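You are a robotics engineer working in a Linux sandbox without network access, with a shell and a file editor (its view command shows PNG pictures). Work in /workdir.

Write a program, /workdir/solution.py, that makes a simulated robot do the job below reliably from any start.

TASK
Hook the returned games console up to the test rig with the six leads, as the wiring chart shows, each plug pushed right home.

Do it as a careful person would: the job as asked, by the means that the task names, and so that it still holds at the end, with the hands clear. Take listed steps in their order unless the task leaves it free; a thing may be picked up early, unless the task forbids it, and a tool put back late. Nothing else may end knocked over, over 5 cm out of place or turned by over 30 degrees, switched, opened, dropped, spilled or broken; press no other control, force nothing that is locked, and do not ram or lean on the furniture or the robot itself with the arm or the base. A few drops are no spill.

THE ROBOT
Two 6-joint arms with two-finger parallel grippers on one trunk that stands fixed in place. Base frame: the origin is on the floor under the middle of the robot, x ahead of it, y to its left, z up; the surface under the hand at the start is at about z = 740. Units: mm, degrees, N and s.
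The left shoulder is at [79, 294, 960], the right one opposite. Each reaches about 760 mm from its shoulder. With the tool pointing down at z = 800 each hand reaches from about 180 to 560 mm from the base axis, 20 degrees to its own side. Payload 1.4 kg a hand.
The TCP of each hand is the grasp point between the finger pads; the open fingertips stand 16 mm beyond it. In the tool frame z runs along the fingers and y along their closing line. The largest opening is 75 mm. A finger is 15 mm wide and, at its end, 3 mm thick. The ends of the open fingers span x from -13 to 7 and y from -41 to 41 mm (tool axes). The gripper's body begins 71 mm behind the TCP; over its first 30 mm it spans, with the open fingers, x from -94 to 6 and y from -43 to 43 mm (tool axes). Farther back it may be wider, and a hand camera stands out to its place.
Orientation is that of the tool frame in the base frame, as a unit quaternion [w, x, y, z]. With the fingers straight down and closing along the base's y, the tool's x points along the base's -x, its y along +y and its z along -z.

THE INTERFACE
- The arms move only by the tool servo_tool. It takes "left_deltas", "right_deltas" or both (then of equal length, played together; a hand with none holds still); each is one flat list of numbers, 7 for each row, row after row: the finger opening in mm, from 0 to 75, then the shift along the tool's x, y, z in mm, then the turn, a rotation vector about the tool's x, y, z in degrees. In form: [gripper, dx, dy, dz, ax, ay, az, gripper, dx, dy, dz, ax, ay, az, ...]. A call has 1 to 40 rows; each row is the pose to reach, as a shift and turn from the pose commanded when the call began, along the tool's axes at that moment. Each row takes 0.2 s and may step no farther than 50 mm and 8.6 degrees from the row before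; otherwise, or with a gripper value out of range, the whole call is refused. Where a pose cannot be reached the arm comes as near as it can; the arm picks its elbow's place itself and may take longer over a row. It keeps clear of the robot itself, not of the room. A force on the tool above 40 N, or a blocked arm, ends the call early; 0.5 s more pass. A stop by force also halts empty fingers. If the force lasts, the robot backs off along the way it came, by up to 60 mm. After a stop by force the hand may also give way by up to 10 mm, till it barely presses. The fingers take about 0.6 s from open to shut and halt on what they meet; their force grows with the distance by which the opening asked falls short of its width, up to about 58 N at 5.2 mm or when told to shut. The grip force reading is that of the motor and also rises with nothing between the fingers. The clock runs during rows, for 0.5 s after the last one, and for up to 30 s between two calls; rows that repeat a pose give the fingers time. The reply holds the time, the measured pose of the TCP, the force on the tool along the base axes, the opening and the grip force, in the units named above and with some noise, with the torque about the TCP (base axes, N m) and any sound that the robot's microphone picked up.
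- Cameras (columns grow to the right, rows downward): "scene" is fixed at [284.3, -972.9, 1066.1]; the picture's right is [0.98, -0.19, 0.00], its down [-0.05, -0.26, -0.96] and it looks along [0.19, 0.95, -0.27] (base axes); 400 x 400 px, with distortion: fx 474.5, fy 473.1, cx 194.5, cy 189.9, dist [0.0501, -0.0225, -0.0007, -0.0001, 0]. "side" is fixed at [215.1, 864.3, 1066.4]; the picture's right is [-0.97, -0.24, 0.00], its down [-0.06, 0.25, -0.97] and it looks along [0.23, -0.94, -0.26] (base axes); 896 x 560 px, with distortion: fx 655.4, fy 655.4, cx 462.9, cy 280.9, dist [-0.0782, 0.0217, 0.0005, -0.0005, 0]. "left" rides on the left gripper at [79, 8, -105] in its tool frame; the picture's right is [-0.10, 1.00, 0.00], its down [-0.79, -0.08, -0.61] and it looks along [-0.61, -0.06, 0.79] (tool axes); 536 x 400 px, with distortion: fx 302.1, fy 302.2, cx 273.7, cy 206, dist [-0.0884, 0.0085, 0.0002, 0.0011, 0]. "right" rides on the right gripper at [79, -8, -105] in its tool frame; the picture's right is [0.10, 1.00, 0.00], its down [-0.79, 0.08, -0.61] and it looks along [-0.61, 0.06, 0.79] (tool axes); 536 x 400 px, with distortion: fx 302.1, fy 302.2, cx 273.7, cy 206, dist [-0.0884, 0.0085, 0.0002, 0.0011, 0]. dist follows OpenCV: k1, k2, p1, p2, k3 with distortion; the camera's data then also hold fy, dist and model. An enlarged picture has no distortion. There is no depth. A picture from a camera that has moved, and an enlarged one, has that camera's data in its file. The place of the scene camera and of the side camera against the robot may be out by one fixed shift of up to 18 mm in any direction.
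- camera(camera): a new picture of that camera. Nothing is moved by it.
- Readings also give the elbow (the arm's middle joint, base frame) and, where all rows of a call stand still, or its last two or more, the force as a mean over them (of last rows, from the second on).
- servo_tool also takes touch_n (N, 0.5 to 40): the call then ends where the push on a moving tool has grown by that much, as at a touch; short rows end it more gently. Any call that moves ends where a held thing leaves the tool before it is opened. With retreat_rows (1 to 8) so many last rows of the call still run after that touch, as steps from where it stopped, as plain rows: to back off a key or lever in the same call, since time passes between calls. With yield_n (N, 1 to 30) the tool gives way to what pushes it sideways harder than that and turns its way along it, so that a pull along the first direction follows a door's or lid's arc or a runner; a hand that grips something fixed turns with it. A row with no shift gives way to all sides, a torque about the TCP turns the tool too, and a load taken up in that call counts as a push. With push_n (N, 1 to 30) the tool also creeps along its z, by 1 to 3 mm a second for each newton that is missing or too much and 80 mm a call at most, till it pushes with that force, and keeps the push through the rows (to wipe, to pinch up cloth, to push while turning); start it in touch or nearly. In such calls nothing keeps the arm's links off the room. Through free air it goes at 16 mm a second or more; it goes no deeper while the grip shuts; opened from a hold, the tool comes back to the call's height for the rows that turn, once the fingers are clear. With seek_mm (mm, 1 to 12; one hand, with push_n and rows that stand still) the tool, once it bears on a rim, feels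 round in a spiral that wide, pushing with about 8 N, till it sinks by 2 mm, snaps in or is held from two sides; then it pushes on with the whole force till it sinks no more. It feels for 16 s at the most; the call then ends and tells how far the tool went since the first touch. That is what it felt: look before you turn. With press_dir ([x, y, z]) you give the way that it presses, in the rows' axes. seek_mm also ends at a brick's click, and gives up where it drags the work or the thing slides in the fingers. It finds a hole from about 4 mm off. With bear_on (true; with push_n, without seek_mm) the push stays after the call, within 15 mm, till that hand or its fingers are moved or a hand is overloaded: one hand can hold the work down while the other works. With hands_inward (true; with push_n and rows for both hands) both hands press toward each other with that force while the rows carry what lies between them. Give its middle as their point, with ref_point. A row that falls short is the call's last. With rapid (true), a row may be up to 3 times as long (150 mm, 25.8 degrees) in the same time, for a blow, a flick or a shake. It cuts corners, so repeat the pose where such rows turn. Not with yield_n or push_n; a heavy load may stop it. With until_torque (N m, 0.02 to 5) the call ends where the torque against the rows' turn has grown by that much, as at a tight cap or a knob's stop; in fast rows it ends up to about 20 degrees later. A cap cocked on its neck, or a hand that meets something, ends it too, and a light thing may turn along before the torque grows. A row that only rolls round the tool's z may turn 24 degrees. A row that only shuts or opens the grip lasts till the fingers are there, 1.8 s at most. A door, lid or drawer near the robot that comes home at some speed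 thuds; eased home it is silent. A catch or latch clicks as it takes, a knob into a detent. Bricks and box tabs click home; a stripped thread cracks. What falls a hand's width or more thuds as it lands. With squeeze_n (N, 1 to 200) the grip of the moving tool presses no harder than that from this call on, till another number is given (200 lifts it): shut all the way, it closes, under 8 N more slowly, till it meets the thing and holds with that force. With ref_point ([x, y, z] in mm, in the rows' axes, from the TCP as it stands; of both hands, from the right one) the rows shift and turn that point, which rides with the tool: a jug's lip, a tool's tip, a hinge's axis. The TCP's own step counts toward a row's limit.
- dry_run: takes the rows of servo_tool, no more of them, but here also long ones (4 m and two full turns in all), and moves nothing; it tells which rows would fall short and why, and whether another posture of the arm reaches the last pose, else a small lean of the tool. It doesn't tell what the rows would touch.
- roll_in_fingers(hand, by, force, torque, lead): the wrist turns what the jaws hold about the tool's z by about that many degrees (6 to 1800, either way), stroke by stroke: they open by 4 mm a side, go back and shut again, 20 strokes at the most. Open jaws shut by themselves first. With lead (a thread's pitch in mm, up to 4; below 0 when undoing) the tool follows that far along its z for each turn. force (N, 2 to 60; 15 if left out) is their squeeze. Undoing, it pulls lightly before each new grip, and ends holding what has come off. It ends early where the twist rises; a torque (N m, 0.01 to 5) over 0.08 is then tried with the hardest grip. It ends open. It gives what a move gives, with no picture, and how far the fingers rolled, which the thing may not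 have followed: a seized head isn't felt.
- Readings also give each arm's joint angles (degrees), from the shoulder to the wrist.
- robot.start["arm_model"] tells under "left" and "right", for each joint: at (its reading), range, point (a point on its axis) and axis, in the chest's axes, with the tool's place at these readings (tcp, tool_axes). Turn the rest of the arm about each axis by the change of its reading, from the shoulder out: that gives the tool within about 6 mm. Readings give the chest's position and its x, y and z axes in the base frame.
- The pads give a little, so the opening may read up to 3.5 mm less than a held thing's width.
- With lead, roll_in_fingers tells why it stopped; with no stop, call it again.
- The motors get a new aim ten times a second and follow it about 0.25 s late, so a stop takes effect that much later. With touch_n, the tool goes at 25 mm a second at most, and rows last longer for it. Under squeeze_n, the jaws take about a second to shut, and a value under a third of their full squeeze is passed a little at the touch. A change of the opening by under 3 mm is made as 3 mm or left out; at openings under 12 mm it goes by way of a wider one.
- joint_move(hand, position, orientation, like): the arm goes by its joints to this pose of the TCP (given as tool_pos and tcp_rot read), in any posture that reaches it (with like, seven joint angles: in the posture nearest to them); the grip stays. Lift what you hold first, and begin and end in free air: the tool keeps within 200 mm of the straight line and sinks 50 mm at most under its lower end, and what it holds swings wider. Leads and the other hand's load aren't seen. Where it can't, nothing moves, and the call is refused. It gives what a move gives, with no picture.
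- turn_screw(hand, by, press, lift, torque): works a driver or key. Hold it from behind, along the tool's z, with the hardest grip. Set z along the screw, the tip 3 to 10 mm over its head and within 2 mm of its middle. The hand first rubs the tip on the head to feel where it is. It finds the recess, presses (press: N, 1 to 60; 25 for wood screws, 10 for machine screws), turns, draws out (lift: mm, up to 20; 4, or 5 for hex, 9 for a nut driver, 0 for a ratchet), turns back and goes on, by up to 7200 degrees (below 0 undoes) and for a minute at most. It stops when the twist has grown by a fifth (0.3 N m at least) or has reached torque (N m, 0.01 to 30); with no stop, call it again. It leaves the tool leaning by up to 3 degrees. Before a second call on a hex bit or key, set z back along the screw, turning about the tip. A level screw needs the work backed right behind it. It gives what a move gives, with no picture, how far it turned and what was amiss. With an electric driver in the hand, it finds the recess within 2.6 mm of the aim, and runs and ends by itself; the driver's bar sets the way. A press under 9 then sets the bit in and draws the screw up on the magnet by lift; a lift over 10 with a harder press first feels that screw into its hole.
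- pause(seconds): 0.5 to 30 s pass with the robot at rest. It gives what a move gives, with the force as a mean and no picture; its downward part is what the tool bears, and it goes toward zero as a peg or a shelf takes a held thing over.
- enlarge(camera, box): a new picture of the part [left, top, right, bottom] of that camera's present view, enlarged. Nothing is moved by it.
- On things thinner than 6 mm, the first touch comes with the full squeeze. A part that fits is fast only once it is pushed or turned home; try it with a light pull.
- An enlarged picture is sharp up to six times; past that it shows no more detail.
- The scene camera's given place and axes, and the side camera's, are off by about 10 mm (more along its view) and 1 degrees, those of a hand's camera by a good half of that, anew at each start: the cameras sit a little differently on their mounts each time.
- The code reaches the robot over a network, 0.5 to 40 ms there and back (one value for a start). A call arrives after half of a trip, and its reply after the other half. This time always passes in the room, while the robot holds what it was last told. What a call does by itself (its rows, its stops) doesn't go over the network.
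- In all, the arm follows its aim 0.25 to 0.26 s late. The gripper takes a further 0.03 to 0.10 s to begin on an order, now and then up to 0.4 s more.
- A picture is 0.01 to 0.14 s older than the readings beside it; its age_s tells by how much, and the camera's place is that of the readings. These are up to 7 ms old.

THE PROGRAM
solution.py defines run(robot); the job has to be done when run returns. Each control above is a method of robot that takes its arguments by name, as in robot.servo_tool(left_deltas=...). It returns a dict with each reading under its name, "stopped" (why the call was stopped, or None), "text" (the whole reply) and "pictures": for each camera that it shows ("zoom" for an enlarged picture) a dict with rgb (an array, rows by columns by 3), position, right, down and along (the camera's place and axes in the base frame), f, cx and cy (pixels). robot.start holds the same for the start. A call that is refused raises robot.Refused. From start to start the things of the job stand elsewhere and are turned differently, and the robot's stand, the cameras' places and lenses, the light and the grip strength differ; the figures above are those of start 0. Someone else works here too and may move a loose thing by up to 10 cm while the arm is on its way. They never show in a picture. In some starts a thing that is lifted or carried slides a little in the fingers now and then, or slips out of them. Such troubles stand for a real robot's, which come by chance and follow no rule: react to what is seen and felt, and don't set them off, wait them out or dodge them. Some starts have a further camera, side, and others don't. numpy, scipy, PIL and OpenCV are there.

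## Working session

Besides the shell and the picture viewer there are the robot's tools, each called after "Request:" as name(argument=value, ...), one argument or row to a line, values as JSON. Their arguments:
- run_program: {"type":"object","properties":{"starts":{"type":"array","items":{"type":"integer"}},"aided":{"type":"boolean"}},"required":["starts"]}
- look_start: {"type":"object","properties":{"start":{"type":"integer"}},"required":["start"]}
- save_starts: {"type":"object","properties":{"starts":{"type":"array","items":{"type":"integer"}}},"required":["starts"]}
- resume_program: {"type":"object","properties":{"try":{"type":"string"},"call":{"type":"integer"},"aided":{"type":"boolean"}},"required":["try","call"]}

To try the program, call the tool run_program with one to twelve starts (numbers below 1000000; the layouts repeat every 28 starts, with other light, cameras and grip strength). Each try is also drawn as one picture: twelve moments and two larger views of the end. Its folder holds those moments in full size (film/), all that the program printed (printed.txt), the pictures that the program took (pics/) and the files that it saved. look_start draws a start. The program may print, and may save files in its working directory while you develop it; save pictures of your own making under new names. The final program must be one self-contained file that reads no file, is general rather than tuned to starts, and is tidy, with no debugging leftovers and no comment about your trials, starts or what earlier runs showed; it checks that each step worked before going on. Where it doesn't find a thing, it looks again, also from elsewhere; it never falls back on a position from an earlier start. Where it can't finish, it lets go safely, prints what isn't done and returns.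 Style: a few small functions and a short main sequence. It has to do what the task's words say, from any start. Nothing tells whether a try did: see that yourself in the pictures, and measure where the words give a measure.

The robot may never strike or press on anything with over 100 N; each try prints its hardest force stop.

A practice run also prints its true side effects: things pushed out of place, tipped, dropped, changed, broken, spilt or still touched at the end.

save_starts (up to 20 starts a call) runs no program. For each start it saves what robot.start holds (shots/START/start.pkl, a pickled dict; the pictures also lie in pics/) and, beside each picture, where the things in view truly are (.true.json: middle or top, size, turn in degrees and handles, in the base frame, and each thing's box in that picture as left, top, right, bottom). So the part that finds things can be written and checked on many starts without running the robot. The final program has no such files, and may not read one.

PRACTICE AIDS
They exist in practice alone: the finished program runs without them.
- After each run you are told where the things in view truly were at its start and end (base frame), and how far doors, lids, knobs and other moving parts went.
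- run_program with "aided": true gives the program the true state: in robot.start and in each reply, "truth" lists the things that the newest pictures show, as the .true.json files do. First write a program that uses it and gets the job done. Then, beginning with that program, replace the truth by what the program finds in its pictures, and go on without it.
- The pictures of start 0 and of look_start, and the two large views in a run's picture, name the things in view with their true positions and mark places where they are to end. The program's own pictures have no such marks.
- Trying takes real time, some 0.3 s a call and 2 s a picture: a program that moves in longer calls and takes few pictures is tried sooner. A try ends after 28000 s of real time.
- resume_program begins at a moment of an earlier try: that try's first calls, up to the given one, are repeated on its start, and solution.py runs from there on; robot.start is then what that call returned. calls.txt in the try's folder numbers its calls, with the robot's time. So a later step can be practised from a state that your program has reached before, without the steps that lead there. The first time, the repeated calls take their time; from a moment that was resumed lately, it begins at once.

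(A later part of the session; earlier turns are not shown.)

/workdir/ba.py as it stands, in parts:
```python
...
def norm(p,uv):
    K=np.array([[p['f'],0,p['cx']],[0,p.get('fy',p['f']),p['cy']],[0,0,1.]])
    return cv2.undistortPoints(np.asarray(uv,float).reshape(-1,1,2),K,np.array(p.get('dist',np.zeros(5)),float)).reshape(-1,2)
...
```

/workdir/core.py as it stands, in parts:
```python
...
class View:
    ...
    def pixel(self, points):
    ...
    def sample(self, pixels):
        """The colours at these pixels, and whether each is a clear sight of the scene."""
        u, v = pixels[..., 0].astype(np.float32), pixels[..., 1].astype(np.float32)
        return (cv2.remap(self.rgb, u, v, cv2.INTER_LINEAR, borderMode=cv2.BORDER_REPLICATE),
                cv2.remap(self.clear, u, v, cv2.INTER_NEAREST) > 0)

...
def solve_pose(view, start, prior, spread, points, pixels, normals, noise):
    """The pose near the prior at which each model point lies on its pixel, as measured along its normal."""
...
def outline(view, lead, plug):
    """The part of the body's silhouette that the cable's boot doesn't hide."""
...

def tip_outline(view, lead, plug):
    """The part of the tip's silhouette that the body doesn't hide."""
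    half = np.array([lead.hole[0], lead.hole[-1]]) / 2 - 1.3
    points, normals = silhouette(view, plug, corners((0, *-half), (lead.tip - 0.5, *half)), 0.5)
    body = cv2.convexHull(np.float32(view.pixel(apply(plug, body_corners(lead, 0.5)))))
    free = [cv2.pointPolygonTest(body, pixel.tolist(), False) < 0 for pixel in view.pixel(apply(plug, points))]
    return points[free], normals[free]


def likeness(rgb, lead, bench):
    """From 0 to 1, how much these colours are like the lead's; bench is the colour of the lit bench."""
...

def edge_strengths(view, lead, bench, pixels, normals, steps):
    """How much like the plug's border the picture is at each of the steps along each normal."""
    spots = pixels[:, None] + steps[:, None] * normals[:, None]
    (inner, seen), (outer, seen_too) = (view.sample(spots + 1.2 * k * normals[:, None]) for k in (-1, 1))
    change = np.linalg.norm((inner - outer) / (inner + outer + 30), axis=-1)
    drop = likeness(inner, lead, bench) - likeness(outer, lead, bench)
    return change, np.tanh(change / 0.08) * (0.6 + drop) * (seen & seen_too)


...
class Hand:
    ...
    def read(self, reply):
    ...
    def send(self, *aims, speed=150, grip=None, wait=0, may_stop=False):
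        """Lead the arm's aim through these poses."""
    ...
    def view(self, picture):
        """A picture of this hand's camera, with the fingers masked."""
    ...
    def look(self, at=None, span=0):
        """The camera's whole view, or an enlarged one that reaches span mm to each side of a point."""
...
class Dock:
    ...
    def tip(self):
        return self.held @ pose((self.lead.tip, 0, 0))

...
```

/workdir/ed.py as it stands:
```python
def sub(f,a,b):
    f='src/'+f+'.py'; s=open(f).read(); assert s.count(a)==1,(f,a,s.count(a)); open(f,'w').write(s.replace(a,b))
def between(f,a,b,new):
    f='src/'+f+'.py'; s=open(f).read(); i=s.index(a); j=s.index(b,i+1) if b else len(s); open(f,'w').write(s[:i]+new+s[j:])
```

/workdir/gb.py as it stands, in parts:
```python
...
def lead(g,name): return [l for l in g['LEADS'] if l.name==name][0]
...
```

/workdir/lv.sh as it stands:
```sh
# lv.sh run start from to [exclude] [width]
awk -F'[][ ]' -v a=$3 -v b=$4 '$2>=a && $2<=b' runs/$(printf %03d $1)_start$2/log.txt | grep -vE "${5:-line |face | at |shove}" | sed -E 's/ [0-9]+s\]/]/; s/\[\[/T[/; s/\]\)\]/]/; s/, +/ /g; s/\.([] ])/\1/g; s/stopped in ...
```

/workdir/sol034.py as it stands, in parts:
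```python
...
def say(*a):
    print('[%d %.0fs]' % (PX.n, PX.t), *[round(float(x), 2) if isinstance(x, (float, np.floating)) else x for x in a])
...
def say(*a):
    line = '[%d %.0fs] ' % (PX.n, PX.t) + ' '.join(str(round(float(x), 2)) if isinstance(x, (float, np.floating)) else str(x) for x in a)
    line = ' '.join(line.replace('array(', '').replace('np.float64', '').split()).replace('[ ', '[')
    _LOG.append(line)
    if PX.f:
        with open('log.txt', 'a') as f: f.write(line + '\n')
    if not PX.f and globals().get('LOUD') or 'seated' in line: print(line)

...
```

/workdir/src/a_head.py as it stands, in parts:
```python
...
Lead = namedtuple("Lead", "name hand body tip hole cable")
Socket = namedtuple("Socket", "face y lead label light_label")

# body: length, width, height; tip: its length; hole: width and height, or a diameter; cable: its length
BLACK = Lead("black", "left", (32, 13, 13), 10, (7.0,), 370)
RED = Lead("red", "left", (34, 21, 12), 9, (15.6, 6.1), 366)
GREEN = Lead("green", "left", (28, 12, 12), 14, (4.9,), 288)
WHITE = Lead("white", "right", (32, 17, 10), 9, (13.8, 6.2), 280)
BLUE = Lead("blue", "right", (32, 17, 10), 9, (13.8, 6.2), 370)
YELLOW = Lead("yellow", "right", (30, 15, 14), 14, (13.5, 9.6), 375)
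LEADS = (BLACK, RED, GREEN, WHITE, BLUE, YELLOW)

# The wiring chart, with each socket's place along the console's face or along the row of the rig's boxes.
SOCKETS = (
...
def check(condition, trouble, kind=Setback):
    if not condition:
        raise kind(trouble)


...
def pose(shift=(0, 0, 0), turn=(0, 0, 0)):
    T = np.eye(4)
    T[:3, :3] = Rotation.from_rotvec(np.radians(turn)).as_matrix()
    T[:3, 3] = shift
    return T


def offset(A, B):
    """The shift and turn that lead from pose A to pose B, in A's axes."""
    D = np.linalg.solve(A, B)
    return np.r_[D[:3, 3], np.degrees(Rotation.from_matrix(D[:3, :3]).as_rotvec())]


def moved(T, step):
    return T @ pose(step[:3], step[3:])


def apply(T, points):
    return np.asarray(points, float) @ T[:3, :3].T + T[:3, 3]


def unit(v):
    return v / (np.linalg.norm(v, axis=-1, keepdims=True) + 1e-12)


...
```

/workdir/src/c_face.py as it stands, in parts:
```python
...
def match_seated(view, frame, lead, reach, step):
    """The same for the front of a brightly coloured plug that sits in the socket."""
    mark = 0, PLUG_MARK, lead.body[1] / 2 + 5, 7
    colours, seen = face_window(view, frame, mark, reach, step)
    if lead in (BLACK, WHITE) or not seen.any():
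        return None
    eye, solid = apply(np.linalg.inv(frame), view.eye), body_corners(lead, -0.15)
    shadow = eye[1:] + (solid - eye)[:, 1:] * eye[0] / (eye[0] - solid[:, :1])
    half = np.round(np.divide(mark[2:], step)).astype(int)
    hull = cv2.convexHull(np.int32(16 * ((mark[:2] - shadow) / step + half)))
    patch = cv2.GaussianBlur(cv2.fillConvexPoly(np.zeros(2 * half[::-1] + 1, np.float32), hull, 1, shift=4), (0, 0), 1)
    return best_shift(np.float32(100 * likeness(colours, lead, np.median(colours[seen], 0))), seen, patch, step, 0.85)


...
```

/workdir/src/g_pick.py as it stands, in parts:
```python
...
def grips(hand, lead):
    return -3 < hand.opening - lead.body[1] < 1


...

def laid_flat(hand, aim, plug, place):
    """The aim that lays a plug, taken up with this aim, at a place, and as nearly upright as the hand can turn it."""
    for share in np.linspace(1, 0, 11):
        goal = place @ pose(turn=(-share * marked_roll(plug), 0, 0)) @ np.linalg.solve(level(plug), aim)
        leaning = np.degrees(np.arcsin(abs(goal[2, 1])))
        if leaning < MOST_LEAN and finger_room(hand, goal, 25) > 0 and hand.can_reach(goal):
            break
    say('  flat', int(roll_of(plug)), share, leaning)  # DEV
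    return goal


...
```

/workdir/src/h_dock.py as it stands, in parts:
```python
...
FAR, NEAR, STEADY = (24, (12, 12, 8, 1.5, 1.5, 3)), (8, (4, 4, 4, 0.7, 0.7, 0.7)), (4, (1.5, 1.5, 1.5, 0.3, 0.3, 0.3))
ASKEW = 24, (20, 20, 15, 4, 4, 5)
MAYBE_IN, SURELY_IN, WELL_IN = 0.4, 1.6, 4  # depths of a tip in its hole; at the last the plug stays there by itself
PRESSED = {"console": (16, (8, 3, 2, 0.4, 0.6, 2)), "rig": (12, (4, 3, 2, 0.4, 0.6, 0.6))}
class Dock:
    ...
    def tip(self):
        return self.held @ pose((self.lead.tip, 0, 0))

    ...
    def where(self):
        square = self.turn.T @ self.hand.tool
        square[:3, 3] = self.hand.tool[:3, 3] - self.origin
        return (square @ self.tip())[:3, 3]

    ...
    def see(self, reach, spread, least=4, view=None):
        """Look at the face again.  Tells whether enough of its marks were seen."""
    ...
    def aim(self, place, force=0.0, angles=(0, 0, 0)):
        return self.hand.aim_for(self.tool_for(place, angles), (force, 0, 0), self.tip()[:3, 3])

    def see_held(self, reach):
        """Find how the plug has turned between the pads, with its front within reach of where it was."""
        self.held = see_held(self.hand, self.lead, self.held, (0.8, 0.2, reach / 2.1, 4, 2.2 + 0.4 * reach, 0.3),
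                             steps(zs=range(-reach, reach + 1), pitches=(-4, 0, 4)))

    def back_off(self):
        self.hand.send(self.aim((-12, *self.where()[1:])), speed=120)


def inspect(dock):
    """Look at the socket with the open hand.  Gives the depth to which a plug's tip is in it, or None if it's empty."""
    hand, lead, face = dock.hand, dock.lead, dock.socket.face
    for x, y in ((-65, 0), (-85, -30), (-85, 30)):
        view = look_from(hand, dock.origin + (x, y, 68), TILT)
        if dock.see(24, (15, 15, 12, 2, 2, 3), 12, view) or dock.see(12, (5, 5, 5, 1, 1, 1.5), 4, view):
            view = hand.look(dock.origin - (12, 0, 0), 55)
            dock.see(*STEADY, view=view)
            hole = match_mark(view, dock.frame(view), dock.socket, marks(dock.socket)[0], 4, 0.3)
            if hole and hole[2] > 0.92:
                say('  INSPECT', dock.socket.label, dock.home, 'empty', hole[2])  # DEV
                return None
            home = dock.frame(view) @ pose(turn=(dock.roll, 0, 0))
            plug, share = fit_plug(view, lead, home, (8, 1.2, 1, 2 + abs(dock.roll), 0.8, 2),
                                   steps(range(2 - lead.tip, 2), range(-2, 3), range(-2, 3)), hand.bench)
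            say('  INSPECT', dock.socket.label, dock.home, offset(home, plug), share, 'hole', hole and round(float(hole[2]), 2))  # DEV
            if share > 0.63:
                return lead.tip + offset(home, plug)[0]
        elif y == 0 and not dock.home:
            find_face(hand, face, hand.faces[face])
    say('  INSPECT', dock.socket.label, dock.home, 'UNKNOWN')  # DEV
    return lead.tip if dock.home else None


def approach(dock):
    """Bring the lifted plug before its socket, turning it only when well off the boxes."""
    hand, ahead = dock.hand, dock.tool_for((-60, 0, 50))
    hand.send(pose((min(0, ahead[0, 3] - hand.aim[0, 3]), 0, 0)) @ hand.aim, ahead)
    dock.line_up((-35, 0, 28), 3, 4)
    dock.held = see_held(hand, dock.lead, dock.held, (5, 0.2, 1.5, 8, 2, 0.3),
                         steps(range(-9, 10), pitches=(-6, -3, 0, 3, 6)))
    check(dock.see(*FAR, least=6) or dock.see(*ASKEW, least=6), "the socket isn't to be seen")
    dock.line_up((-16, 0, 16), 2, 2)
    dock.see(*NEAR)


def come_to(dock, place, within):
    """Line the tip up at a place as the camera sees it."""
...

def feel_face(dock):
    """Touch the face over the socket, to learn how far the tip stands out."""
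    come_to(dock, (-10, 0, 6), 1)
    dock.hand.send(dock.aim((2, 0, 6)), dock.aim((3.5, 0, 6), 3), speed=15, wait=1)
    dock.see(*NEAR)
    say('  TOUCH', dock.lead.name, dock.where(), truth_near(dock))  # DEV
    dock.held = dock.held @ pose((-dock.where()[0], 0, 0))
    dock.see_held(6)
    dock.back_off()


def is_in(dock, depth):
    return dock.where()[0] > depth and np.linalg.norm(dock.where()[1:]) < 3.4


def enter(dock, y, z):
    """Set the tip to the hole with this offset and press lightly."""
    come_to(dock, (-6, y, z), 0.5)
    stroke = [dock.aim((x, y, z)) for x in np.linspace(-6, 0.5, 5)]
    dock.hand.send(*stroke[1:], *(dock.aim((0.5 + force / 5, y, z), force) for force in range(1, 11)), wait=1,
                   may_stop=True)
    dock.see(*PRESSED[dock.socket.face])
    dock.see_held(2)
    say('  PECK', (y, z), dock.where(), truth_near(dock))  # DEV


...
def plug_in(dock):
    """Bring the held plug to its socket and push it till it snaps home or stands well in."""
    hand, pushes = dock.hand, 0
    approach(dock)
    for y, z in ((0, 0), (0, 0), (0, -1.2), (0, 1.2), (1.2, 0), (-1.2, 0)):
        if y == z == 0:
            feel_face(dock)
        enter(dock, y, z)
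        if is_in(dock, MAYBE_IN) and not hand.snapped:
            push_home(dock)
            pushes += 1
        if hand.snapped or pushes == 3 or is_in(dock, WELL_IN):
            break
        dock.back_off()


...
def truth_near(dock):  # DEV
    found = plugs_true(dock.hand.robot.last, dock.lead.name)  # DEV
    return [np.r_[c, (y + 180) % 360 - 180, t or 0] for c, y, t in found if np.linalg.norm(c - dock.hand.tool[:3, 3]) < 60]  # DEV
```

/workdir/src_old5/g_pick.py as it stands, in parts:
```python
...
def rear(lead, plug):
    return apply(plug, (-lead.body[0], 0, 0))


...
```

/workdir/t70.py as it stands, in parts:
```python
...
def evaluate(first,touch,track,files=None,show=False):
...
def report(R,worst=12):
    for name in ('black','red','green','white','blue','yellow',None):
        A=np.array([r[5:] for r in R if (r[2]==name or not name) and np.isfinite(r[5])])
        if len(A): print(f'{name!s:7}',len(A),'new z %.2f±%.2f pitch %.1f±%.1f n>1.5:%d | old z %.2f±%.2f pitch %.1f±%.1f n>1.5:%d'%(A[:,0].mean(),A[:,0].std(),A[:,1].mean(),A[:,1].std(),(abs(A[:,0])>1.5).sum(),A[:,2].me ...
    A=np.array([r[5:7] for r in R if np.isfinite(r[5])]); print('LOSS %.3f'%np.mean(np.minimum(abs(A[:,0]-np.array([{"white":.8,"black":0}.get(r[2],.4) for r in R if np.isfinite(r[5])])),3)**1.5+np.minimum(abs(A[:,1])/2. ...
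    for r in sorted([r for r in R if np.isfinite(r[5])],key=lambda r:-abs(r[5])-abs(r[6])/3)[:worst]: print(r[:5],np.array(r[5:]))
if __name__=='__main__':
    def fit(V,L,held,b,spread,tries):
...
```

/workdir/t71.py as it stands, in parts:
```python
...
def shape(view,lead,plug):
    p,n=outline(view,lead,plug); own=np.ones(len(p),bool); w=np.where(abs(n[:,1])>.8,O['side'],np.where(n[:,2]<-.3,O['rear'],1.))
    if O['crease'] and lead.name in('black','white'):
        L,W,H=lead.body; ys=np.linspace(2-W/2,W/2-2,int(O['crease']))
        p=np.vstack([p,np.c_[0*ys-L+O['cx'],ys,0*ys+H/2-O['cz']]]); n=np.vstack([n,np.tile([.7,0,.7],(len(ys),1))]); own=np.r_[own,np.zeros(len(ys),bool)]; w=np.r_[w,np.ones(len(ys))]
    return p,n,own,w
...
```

```bash
cd /workdir && cat > tmp/e.py <<'E'
from ed import *
sub('d_plug','''def tip_outline(''','''def held_outline(view, lead, plug):
    """The outline with little of the sides, which the fingers crowd.

    Black and white plugs are hard to tell from the boxes, so theirs takes in the crease between top and rear.
    """
    (length, width, height), (points, normals) = lead.body, outline(view, lead, plug)
    kept = (abs(normals[:, 1]) < 0.8) | (np.arange(len(points)) % 3 == 0)
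    crease = np.linspace(*((1.4 - length, y, height / 2 - 0.2) for y in (2 - width / 2, width / 2 - 2)), 12 * (lead in PLAIN))
    across = np.tile((-0.7, 0, -0.7) if lead is WHITE else (0.7, 0, 0.7), (len(crease), 1))
    return np.vstack([points[kept], crease]), np.vstack([normals[kept], across])


def tip_outline(''')
between('d_plug','def edge_strengths(',None,'''def edge_strengths(view, lead, bench, trust, pixels, normals, steps):
    """How much like the plug's border the picture is at each of the steps along each normal."""
    spots = pixels[:, None] + steps[:, None] * normals[:, None]
    (inner, seen), (outer, seen_too) = (view.sample(spots + 1.2 * k * normals[:, None]) for k in (-1, 1))
    change = np.linalg.norm((inner - outer) / (inner + outer + 30), axis=-1)
    drop = likeness(inner, lead, bench) - likeness(outer, lead, bench)
    return change, np.tanh(change / 0.08) * (0.6 + trust * drop) * (seen & seen_too)


def fit_plug(view, lead, prior, spread, tries, bench, held=False):
    """The pose of a plug in a view and the share of its outline that is seen there.

    Of the tries, each a step from the prior, those whose outlines lie best on the picture's edges are refined.
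    A held plug turns about the pads, and any other about its front.
    """
    def shapes(plug):
        found = [shape(view, lead, plug @ pose(-pivot)) for shape in (held_outline if held else outline, tip_outline)]
        return [(points - pivot, normals) for points, normals in found]

    def projected(plug, points, normals):
        pixels = view.pixel(apply(plug, points))
        return pixels, unit(view.pixel(apply(plug, points + 0.1 * normals)) - pixels)

    def support(plug, shape, slack):
        if len(shape[0]) == 0:
            return 0.0, 0.0
        steps = np.linspace(-slack, slack, 5) * scale
        change, strength = edge_strengths(view, lead, bench, trust, *projected(plug, *shape), steps)
        return np.tanh(change / 0.08).max(1).mean(), strength.max(1).mean()

    def score(plug, body, tip, slack):
        strain = np.square(offset(prior, plug) / spread).sum()
        return support(plug, body, slack)[1] + 0.015 * len(tip[0]) ** 0.8 * support(plug, tip, 0.7)[0] - 0.012 * strain

    def refined(plug):
        for reach in (1.6, 1.0, 0.6, 0.5):
            points, normals = shapes(plug)[0]
            pixels, normals = projected(plug, points, normals)
            steps = np.arange(-1, 1, 0.5 / max(reach * scale, 2.5)) * max(reach * scale, 2.5)
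            change, strength = edge_strengths(view, lead, bench, trust, pixels, normals, steps)
            best = (strength * np.sqrt(change) * (1 - 0.4 * (steps / steps[0]) ** 2)).argmax(1)
            at = np.arange(len(best)), best
            weight = np.maximum(change - 0.6 * change[at][:, None], 0) * (abs(steps - steps[best][:, None]) < 2)
            pixels = pixels + normals * (weight @ steps / (weight.sum(1) + 1e-9))[:, None]
            good = strength[at] > 0.15
            plug, misses = solve_pose(view, plug, prior, np.divide(spread, 3), points[good], pixels[good],
                                      normals[good], max(0.15 * scale, 0.4))
        seen = max(view.sample(pixels[None])[1].sum(), 0.4 * len(pixels))
        share = np.minimum(strength[at][good] / 0.6, 1)[misses < 2].sum() / seen
        return score(plug, *shapes(plug), 0.25), plug @ pose(-pivot), share

    pivot, trust = held * np.array([8 - lead.body[0], 0, 0]), 0.4 if held and lead in PLAIN else 1
    scale, prior = view.scale(prior[:3, 3]), prior @ pose(pivot)
    rolled = {roll: shapes(prior @ pose(turn=(roll, 0, 0))) for roll in set(tries[:, 3])}
    scores = np.array([score(moved(prior, step), *rolled[step[3]], 0.7) for step in tries])
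    fits = []
    while len(fits) < 5 and scores.max() > -9:
        step = tries[scores.argmax()]
        fits.append(refined(moved(prior, step)))
        scores[np.linalg.norm((tries - step) * (1, 1, 1, 0.15, 0.4, 0.3), axis=1) < 3.2] = -9
    return max(fits, key=lambda fit: fit[0])[1:]
''')
sub('a_head','''LEADS = (BLACK, RED, GREEN, WHITE, BLUE, YELLOW)
''','''LEADS = (BLACK, RED, GREEN, WHITE, BLUE, YELLOW)
PLAIN = (BLACK, WHITE)
''')
sub('c_face','lead in (BLACK, WHITE) or','lead in PLAIN or')
E
PYTHONPATH=. python3 tmp/e.py; cat > t78.py <<'E'
from t70 import *
O=dict(x0=5,p0=4,z0=1.5,xs=1,zs=.7,pitch=3)
for a in sys.argv[1:]: k,v=a.split('='); O[k]=eval(v)
def fit(V,L,held,b,spread,tries):
    p,s=fit_plug(V,L,V.tool@held,spread,tries,b,True); return np.linalg.solve(V.tool,p) if s>.4 else held
first=lambda V,L,held,b: fit(V,L,held,b,(O['x0'],.2,O['z0'],2.5,O['p0'],.3),steps(range(-13,14),pitches=range(-15,16,3)))
track=lambda V,L,held,b: fit(V,L,held,b,(O['xs'],.2,O['zs'],1.5,O['pitch'],.3),steps(pitches=range(-12,13,2)))
def touch(V,L,held,b,x,h):
    eye=apply(np.linalg.inv(V.tool@held),V.eye)*(1,0,1)
    return track(V,L,held@pose(-x*eye/eye[0]),b)
if __name__=='__main__': report(evaluate(first,touch,track),10)
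E
python3 t78.py > tmp/o1 & python3 t78.py x0=3.5 z0=1.1 >tmp/o2; wait; cat tmp/o1 tmp/o2 | sed "s/ | old.*//"
```

```text
black   71 new z 0.03±0.67 pitch -0.1±1.2 n>1.5:3
red     62 new z 0.39±0.45 pitch 0.3±0.6 n>1.5:0
green   56 new z 0.45±0.49 pitch 0.2±0.5 n>1.5:1
white   98 new z 1.03±1.05 pitch 0.5±1.6 n>1.5:28
blue    59 new z 0.59±0.68 pitch 0.9±1.0 n>1.5:7
None    346 new z 0.54±0.83 pitch 0.4±1.2 n>1.5:39
LOSS 0.768
('037_start40', 957, 'white', 'USB 1', 4) [6.  9.5 2.7 4. ]
('037_start40', 946, 'white', 'USB 1', 3) [2.7 4.4 2.6 4.5]
('037_start32', 473, 'white', 'DRIVE', 5) [ 3.3  2.5  3.8 12.3]
('037_start40', 927, 'white', 'USB 1', 1) [3.  2.4 3.4 3.8]
('037_start40', 794, 'white', 'DRIVE', 1) [3.  1.6 1.9 0.7]
('037_start54', 974, 'blue', 'USB 2', 2) [2.1 3.9 1.8 4.5]
('037_start32', 1127, 'black', 'DC IN', 6) [2.  4.1 2.7 8.9]
('037_start40', 1068, 'white', 'DRIVE', 4) [3.3 0.1 3.8 3. ]
('037_start65', 931, 'white', 'USB 1', 2) [2.  2.6 2.2 3.6]
('037_start32', 482, 'white', 'DRIVE', 6) [ 2.6  0.7  6.  15.9]
black   71 new z 0.04±0.66 pitch -0.1±1.2 n>1.5:3
red     62 new z 0.40±0.45 pitch 0.3±0.6 n>1.5:0
green   56 new z 0.44±0.49 pitch 0.2±0.5 n>1.5:1
white   98 new z 1.30±1.50 pitch 1.7±4.6 n>1.5:33
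blue    59 new z 0.59±0.68 pitch 0.9±1.0 n>1.5:7
None    346 new z 0.62±1.05 pitch 0.7±2.6 n>1.5:44
LOSS 0.964
('037_start45', 330, 'white', 'DRIVE', 1) [ 5.9 19.1  5.2 16.4]
('037_start45', 388, 'white', 'DRIVE', 6) [ 5.1 19.5  5.3 22.6]
('037_start45', 368, 'white', 'DRIVE', 4) [ 5.2 18.9  5.  20. ]
('037_start45', 379, 'white', 'DRIVE', 5) [ 4.8 18.9  4.9 21.3]
('037_start45', 357, 'white', 'DRIVE', 3) [ 4.3 16.4  5.1 20.2]
('037_start45', 349, 'white', 'DRIVE', 2) [ 4.2 16.3  3.3 11.4]
('037_start40', 957, 'white', 'USB 1', 4) [6.1 9.7 2.7 4. ]
('037_start32', 482, 'white', 'DRIVE', 6) [ 6.3  5.9  6.  15.9]
('037_start40', 946, 'white', 'USB 1', 3) [2.7 4.5 2.6 4.5]
('037_start32', 473, 'white', 'DRIVE', 5) [ 3.3  2.5  3.8 12.3]
```

```bash
cd /workdir && cat > tmp/e.py <<'E'
from ed import *
between('g_pick','def see_held(','def laid_flat(','')
sub('h_dock','''MAYBE_IN, SURELY_IN''','''SLID = (5, 0.2, 1.5, 2.5, 4, 0.3), steps(range(-13, 14), pitches=range(-15, 16, 3))
TURNED = (1, 0.2, 0.7, 1.5, 3, 0.3), steps(pitches=range(-12, 13, 2))
MAYBE_IN, SURELY_IN''')
between('h_dock','    def see_held(self','    def back_off(','''    def see_held(self, *searches):
        """Find how the plug sits between the pads, by the first of these searches that fits well."""
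        hand, held, least = self.hand, self.held, 0.4
        check(grips(hand, self.lead), "the plug has slipped")
        view = hand.look(apply(hand.tool @ held, (-10, 0, 0)), 30)
        for search in searches:
            plug, share = fit_plug(view, self.lead, view.tool @ held, *search, hand.bench, held=True)
            say('  held', offset(view.tool @ held, plug), share, 'w', hand.opening - self.lead.body[1])  # DEV
            if share > least:
                self.held, least = np.linalg.solve(view.tool, plug), share + 0.15
            if share > 0.6:
                break

''')
sub('h_dock','''    dock.held = see_held(hand, dock.lead, dock.held, (5, 0.2, 1.5, 8, 2, 0.3),
                         steps(range(-9, 10), pitches=(-6, -3, 0, 3, 6)))
    check(dock.see(*FAR, least=6) or dock.see(*ASKEW, least=6), "the socket isn't to be seen")
''','''    dock.see_held(SLID)
    check(dock.see(*FAR, least=7) or dock.see(*NEAR, least=6) or dock.see(*ASKEW, least=8), "the socket isn't to be seen")
''')
between('h_dock','def feel_face(','def is_in(','''def feel_face(dock):
    """Touch the face over the socket, to learn how far along the camera's line of sight the tip is."""
    come_to(dock, (-10, 0, 8), 1)
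    dock.hand.send(dock.aim((2, 0, 8)), dock.aim((3.5, 0, 8), 3), speed=15, wait=1)
    dock.see(*NEAR)
    say('  TOUCH', dock.lead.name, dock.where(), truth_near(dock))  # DEV
    sight = apply(np.linalg.inv(dock.held), dock.hand.mount[:3, 3]) * (1, 0, 1)
    dock.held = dock.held @ pose(-dock.where()[0] * sight / sight[0])
    dock.see_held(TURNED, SLID)
    dock.back_off()


''')
s=open('src/h_dock.py').read(); s=s.replace('dock.see_held(2)','dock.see_held(TURNED, SLID)'); open('src/h_dock.py','w').write(s)
sub('h_dock','self.held @ pose((self.lead.tip, 0, 0))','self.held @ pose((self.lead.tip, 0, -self.lead.glow))')
sub('h_dock','((0, 0), (0, 0), (0, -1.2), (0, 1.2), (1.2, 0), (-1.2, 0))','((0, 0), (0, 0), (0, 1.4), (0, -1.2), (1.2, 0), (-1.2, 0))')
sub('h_dock','dock.see(12, (5, 5, 5, 1, 1, 1.5), 4, view)','dock.see(12, (5, 5, 5, 1, 1, 1.5), 6, view)')
between('a_head','Lead = ','Socket = ','Lead = namedtuple("Lead", "name hand body tip hole cable glow")\n')
between('a_head','# body: length','LEADS = ','''# body: length, width, height; tip: its length; hole: width and height, or a diameter; cable: its length;
# glow: by how much the light on a held plug's upper edge makes it look higher than it is
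BLACK = Lead("black", "left", (32, 13, 13), 10, (7.0,), 370, 0)
RED = Lead("red", "left", (34, 21, 12), 9, (15.6, 6.1), 366, 0.4)
GREEN = Lead("green", "left", (28, 12, 12), 14, (4.9,), 288, 0.4)
WHITE = Lead("white", "right", (32, 17, 10), 9, (13.8, 6.2), 280, 0.8)
BLUE = Lead("blue", "right", (32, 17, 10), 9, (13.8, 6.2), 370, 0.5)
YELLOW = Lead("yellow", "right", (30, 15, 14), 14, (13.5, 9.6), 375, 0.4)
''')
E
PYTHONPATH=. python3 tmp/e.py; sh lv.sh 37 41 700 1000 'line|shove|face| at |down|flat|width|INSPECT|rolled|tail|held' 135 | head -70
```

```text
[701] white [(0.96 298 -292 -135) (0.62 449 -55 160) (0.39 496 -271 150) (0.37 473 -107 -145)]
[701] ends [(326.1943691982865) (195.10742879178468)] 37.03 32.53
[701] try white [298.9 -292.2] -135.0
[701] hold 12 (0 180 25) 172.82
[704] plug [307.8 -294.8 749 ] -136.02 -87 [10.1 -0.6 4 -87.7 0.2 -1.3] 0.87
[704] hold 12 (-17 180 25) 149.8
[706] plug [308 -289.1 740.8] -134.38 -85 [-4.3 8 -4.3 2.6 -1.8 -2.2] 0.8
[706] == white DRIVE [308 -289.1] -134.38
[706] plan DRIVE 25 0
[706] CROWDED there is no room for the fingers
[707] hold 12 (0 180 25) 164.05
[710] plug [307.9 -293.7 748.2] -135.67 -87 [8.2 -0.4 3.2 -87.6 0.8 -0.3] 0.9
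[710] hold 12 (-17 180 25) 149.87
[712] plug [308 -289.2 741.5] -134.38 -85 [-3.2 6.6 -3.4 2.3 -1.5 -3.3] 0.79
[712] hold 12 (-17 180 25) 150.21
[712] PULL white [326.1 -270.7] [288.6 -335.6] 70.46 65.29 99 19.35
[714] plug [307.8 -287.6 744.4] -133.98 -84 [-0.8 -3 -1 0.7 -0.4 -0.1] 0.75
[738] white [(1.02 265 -353 -130) (0.84 410 -70 130) (0.38 496 -273 150) (0.31 465 -89 180)]
[738] ends [(396.1404753247344) (137.02317153266597)] 31.77 15.63
[738] try white [265.1 -353.7] -130.0
[738] hold -4 (-12 12 25) 193.44
[741] plug [264 -364.6 734.2] -127.32 -89 [3.5 1.5 -10.8 -89.7 -2.9 1.3] 0.91
[741] hold 12 (-35 0 25) 165.17
[743] plug [269.3 -351 747 ] -126.56 -89 [-13.8 -13.1 -3.9 0.4 -0.8 0.8] 1.0
[743] == white DRIVE [269.3 -351 ] -126.56
[743] plan DRIVE 25 0
[743] CROWDED there is no room for the fingers
[744] hold -4 (-6 12 25) 196.13
[746] FAILED rise it found no way there; nothing moved
[749] plug [271.4 -353.7 745.8] -127.15 88 [-8.8 -1 0.8 88.2 1.4 3.1] 1.0
[749] hold 12 (8 180 25) 210.97
[751] plug [276.5 -354.4 747.8] -127.77 89 [-2.5 2.1 -4.4 1 -0.6 0.2] 0.84
[751] hold 12 (-17 15 25) 175.56
[751] PULL white [292.4 -333.9] [254.9 -398.8] 68.29 65.29 53.3 -4.25
[754] plug [270.8 -349.8 748 ] -127.48 -90 [-0.1 -0.1 -7.4 -0.1 -0.3 1.7] 0.97
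[779] white [(1.08 368 -149 140) (0.88 237 -411 -130) (0.49 512 -364 180) (0.35 493 -271 150)]
[779] ends [(410.8529261585342) (114.41044095982832)] -61.7 -18.98
[779] try white [368.6 -149.4] 140.0
[779] hold -4 (0 -12 25) 95.95
[782] plug [369 -148.7 747.5] 142.56 -88 [-2 -0.6 2.5 -88.4 9 -2.7] 0.81
[782] hold 12 (-17 180 25) 110.14
[784] plug [367.5 -148.9 748.6] 143.08 -87 [0.9 -1.1 1.1 1.3 -0.4 3.1] 0.82
[784] == white USB 1 [367.5 -148.9] 143.08
[784] plan USB 1 25 0
[784] CROWDED there is no room for the fingers
[785] hold -4 (6 -12 25) 92.82
[788] plug [366.8 -147.7 745.6] 142.81 -83 [3 -0.2 0.6 -83.6 1.3 -2 ] 0.8
[788] hold 12 (-17 180 25) 112.2
[790] plug [371 -150 745.5] 143.96 -84 [-4.8 -0 -0.7 -0.8 -0.6 5.5] 0.8
[790] hold 12 (-17 180 25) 107.26
[790] PULL white [392 -165.3] [354.6 -100.4] 14.76 41.62 33.16 1.78
[793] plug [367.9 -147.3 748.3] 143.39 -85 [3.9 -3.2 0 -1.2 0.9 3.3] 0.81
[801] FAILED rise it found no way there; nothing moved
[820] white [(1.41 285 -367 -135) (1.32 340 -99 160) (0.37 500 -272 145) (0.28 512 99 -10)]
[820] ends [(397.347792325207) (126.27719646941785)] 31.79 17.09
[820] try white [285.4 -367.9] -135.0
[820] hold -4 (-12 12 25) 171.69
[823] plug [288.6 -363.9 746.6] -134.63 0 [-4.6 0.1 1.6 0.5 2.3 0.4] 1.0
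[823] hold -4 (-12 12 25) 168.59
[825] plug [288.2 -361.3 746 ] -134.25 0 [-1.6 -2.2 -0.7 0 0.2 0.4] 1.0
[825] == white DRIVE [288.2 -361.3] -134.25
[825] plan DRIVE 25 0
[825] hold -4 (-12 12 25) 169.12
[827] plug [287.4 -361.3 745.7] -134.25 0 [0.5 -0.6 -0.2 0.1 -0.7 0 ] 1.0
[841] TOUCH white [-1.1 -0.9 2.6] T[511 -206 775 1 89]
[855] PECK (0 0) [2.3 0.6 0.5] T[513 -205 773 1 92]
[859] PUSH 15 [4.3 0.4 0.4] False T[515 -205 774 0 90]
[861] HEARD servo_tool snap
[862] PUSH 21 [7.9 0.3 0.8] True T[519 -205 774 0 90]
[863] DONE True [6 2 0.4]
```

```bash
cd /workdir && wc -l src/* && cat src/a_head* src/b_view*
```

```text
  100 src/a_head.py
   56 src/b_view.py
  144 src/c_face.py
  133 src/d_plug.py
   50 src/d_spot.py
  200 src/e_hand.py
  107 src/f_find.py
  184 src/g_pick.py
  237 src/h_dock.py
  189 src/z_main.py
 1400 total
"""Wire the games console to the test rig with the six leads.

Lengths are in mm, angles in degrees, poses are 4 x 4 matrices.  A plug's frame has its origin in the middle of the
body's front, x toward the tip and z up.  A socket's frame has its origin on the box's face, x into the box, z up.
"""
import itertools
from collections import namedtuple
from contextlib import suppress

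import cv2
import numpy as np
from PIL import Image, ImageDraw, ImageFont
from scipy.spatial.transform import Rotation

Lead = namedtuple("Lead", "name hand body tip hole cable glow")
Socket = namedtuple("Socket", "face y lead label light_label")

# body: length, width, height; tip: its length; hole: width and height, or a diameter; cable: its length;
# glow: by how much the light on a held plug's upper edge makes it look higher than it is
BLACK = Lead("black", "left", (32, 13, 13), 10, (7.0,), 370, 0)
RED = Lead("red", "left", (34, 21, 12), 9, (15.6, 6.1), 366, 0.4)
GREEN = Lead("green", "left", (28, 12, 12), 14, (4.9,), 288, 0.4)
WHITE = Lead("white", "right", (32, 17, 10), 9, (13.8, 6.2), 280, 0.8)
BLUE = Lead("blue", "right", (32, 17, 10), 9, (13.8, 6.2), 370, 0.5)
YELLOW = Lead("yellow", "right", (30, 15, 14), 14, (13.5, 9.6), 375, 0.4)
LEADS = (BLACK, RED, GREEN, WHITE, BLUE, YELLOW)
PLAIN = (BLACK, WHITE)

# The wiring chart, with each socket's place along the console's face or along the row of the rig's boxes.
SOCKETS = (
    Socket("console", 115, BLACK, "DC IN", False), Socket("rig", 412, BLACK, "DC OUT", True),
    Socket("console", 69, RED, "VIDEO", False), Socket("rig", 307.2, RED, "VIDEO IN", True),
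    Socket("console", 23, GREEN, "AUDIO", False), Socket("rig", 232, GREEN, "AUDIO IN", True),
    Socket("console", -23, WHITE, "USB 1", False), Socket("rig", -210.2, WHITE, "DRIVE", False),
    Socket("console", -69, BLUE, "USB 2", False), Socket("rig", -310, BLUE, "STICK", True),
    Socket("console", -115, YELLOW, "NET", False), Socket("rig", -412, YELLOW, "NET IN", True),
)
LETTER_WIDTH = {" ": 3.26, "I": 3.26, "1": 6.55, "2": 6.55, "T": 7.2, "E": 7.85, "S": 7.85, "V": 7.85, "O": 9.15}
# Stretches of the console's top edge and ends, which no plug hides: y and z of their middles, and of their normals.
CONSOLE_EDGES = ([(y, 23.9, 0, 1) for y in range(-135, 136, 30)]
                 + [(148.7 * side, z, side, 0) for side in (-1, 1) for z in (-16, -4, 8)])
BENCH = 740
SOCKET_HEIGHT = 34


class Setback(Exception):
    """A step didn't work out."""


class Crowded(Setback):
    """A plug can't be gripped where it lies."""


def check(condition, trouble, kind=Setback):
    if not condition:
        raise kind(trouble)


# ---------------------------------------------------------------- geometry

def pose(shift=(0, 0, 0), turn=(0, 0, 0)):
    T = np.eye(4)
    T[:3, :3] = Rotation.from_rotvec(np.radians(turn)).as_matrix()
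    T[:3, 3] = shift
    return T


def offset(A, B):
    """The shift and turn that lead from pose A to pose B, in A's axes."""
    D = np.linalg.solve(A, B)
    return np.r_[D[:3, 3], np.degrees(Rotation.from_matrix(D[:3, :3]).as_rotvec())]


def moved(T, step):
    return T @ pose(step[:3], step[3:])


def apply(T, points):
    return np.asarray(points, float) @ T[:3, :3].T + T[:3, 3]


def unit(v):
    return v / (np.linalg.norm(v, axis=-1, keepdims=True) + 1e-12)


def heading(T):
    return np.degrees(np.arctan2(T[1, 0], T[0, 0]))


def roll_of(T):
    return np.degrees(np.arctan2(T[2, 1], T[2, 2]))


def ticks(middle, half, step):
    return middle - step * np.arange(-round(half / step), round(half / step) + 1)


def grid(us, vs):
    return np.meshgrid(np.asarray(us, float), np.asarray(vs, float))


# ---------------------------------------------------------------- pictures

class View:
    """A picture with its camera, and a mask of what hides the scene in it."""

    def __init__(self, picture):
        self.rgb = cv2.GaussianBlur(picture["rgb"].astype(np.float32), (0, 0), 0.6)
        axes = Rotation.from_matrix(np.array([picture[k] for k in ("right", "down", "along")]).T)
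        self.camera = pose(picture["position"], np.degrees(axes.as_rotvec()))
        self.focus = np.array([picture["f"], picture.get("fy", picture["f"])])
        self.centre = np.array([picture["cx"], picture["cy"]])
        self.dist = np.asarray(picture.get("dist", np.zeros(5)), float)
        self.clear = np.ones(self.rgb.shape[:2], np.uint8)

    @property
    def eye(self):
        return self.camera[:3, 3]

    def pixel(self, points):
        d = (points - self.eye) @ self.camera[:3, :3]
        x, y = np.moveaxis(np.clip(d[..., :2] / np.maximum(d[..., 2:], 1), -1.8, 1.8), -1, 0)
        k1, k2, p1, p2, _ = self.dist
        r2 = x * x + y * y
        k = 1 + k1 * r2 + k2 * r2 * r2
        bent = [x * k + 2 * p1 * x * y + p2 * (r2 + 2 * x * x), y * k + 2 * p2 * x * y + p1 * (r2 + 2 * y * y)]
        return np.stack(bent, -1) * self.focus + self.centre

    def scale(self, point):
        """Pixels to the millimetre at that point."""
        return self.focus[0] / ((point - self.eye) @ self.camera[:3, 2])

    def sample(self, pixels):
        """The colours at these pixels, and whether each is a clear sight of the scene."""
        u, v = pixels[..., 0].astype(np.float32), pixels[..., 1].astype(np.float32)
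        return (cv2.remap(self.rgb, u, v, cv2.INTER_LINEAR, borderMode=cv2.BORDER_REPLICATE),
                cv2.remap(self.clear, u, v, cv2.INTER_NEAREST) > 0)

    def hide(self, corners):
        """Mask the convex solid with these corners."""
        cv2.fillConvexPoly(self.clear, cv2.convexHull(np.round(self.pixel(corners)).astype(np.int32)), 0)


def solve_pose(view, start, prior, spread, points, pixels, normals, noise):
    """The pose near the prior at which each model point lies on its pixel, as measured along its normal."""
    def misses(x):
        return ((view.pixel(apply(moved(prior, x), points)) - pixels) * normals).sum(1) / noise

    x = offset(prior, start)
    for width in (30, 10, 5, 3, 2, 2):
        r = misses(x)
        J = np.array([misses(x + 0.01 * e) - r for e in np.eye(6)]).T / 0.01
        weighted = J.T / (1 + (r / width) ** 2)
        x = x - np.linalg.solve(weighted @ J + np.diag(np.power(spread, -2.0)), weighted @ r + x / np.square(spread))
    return moved(prior, x), np.abs(misses(x))
```

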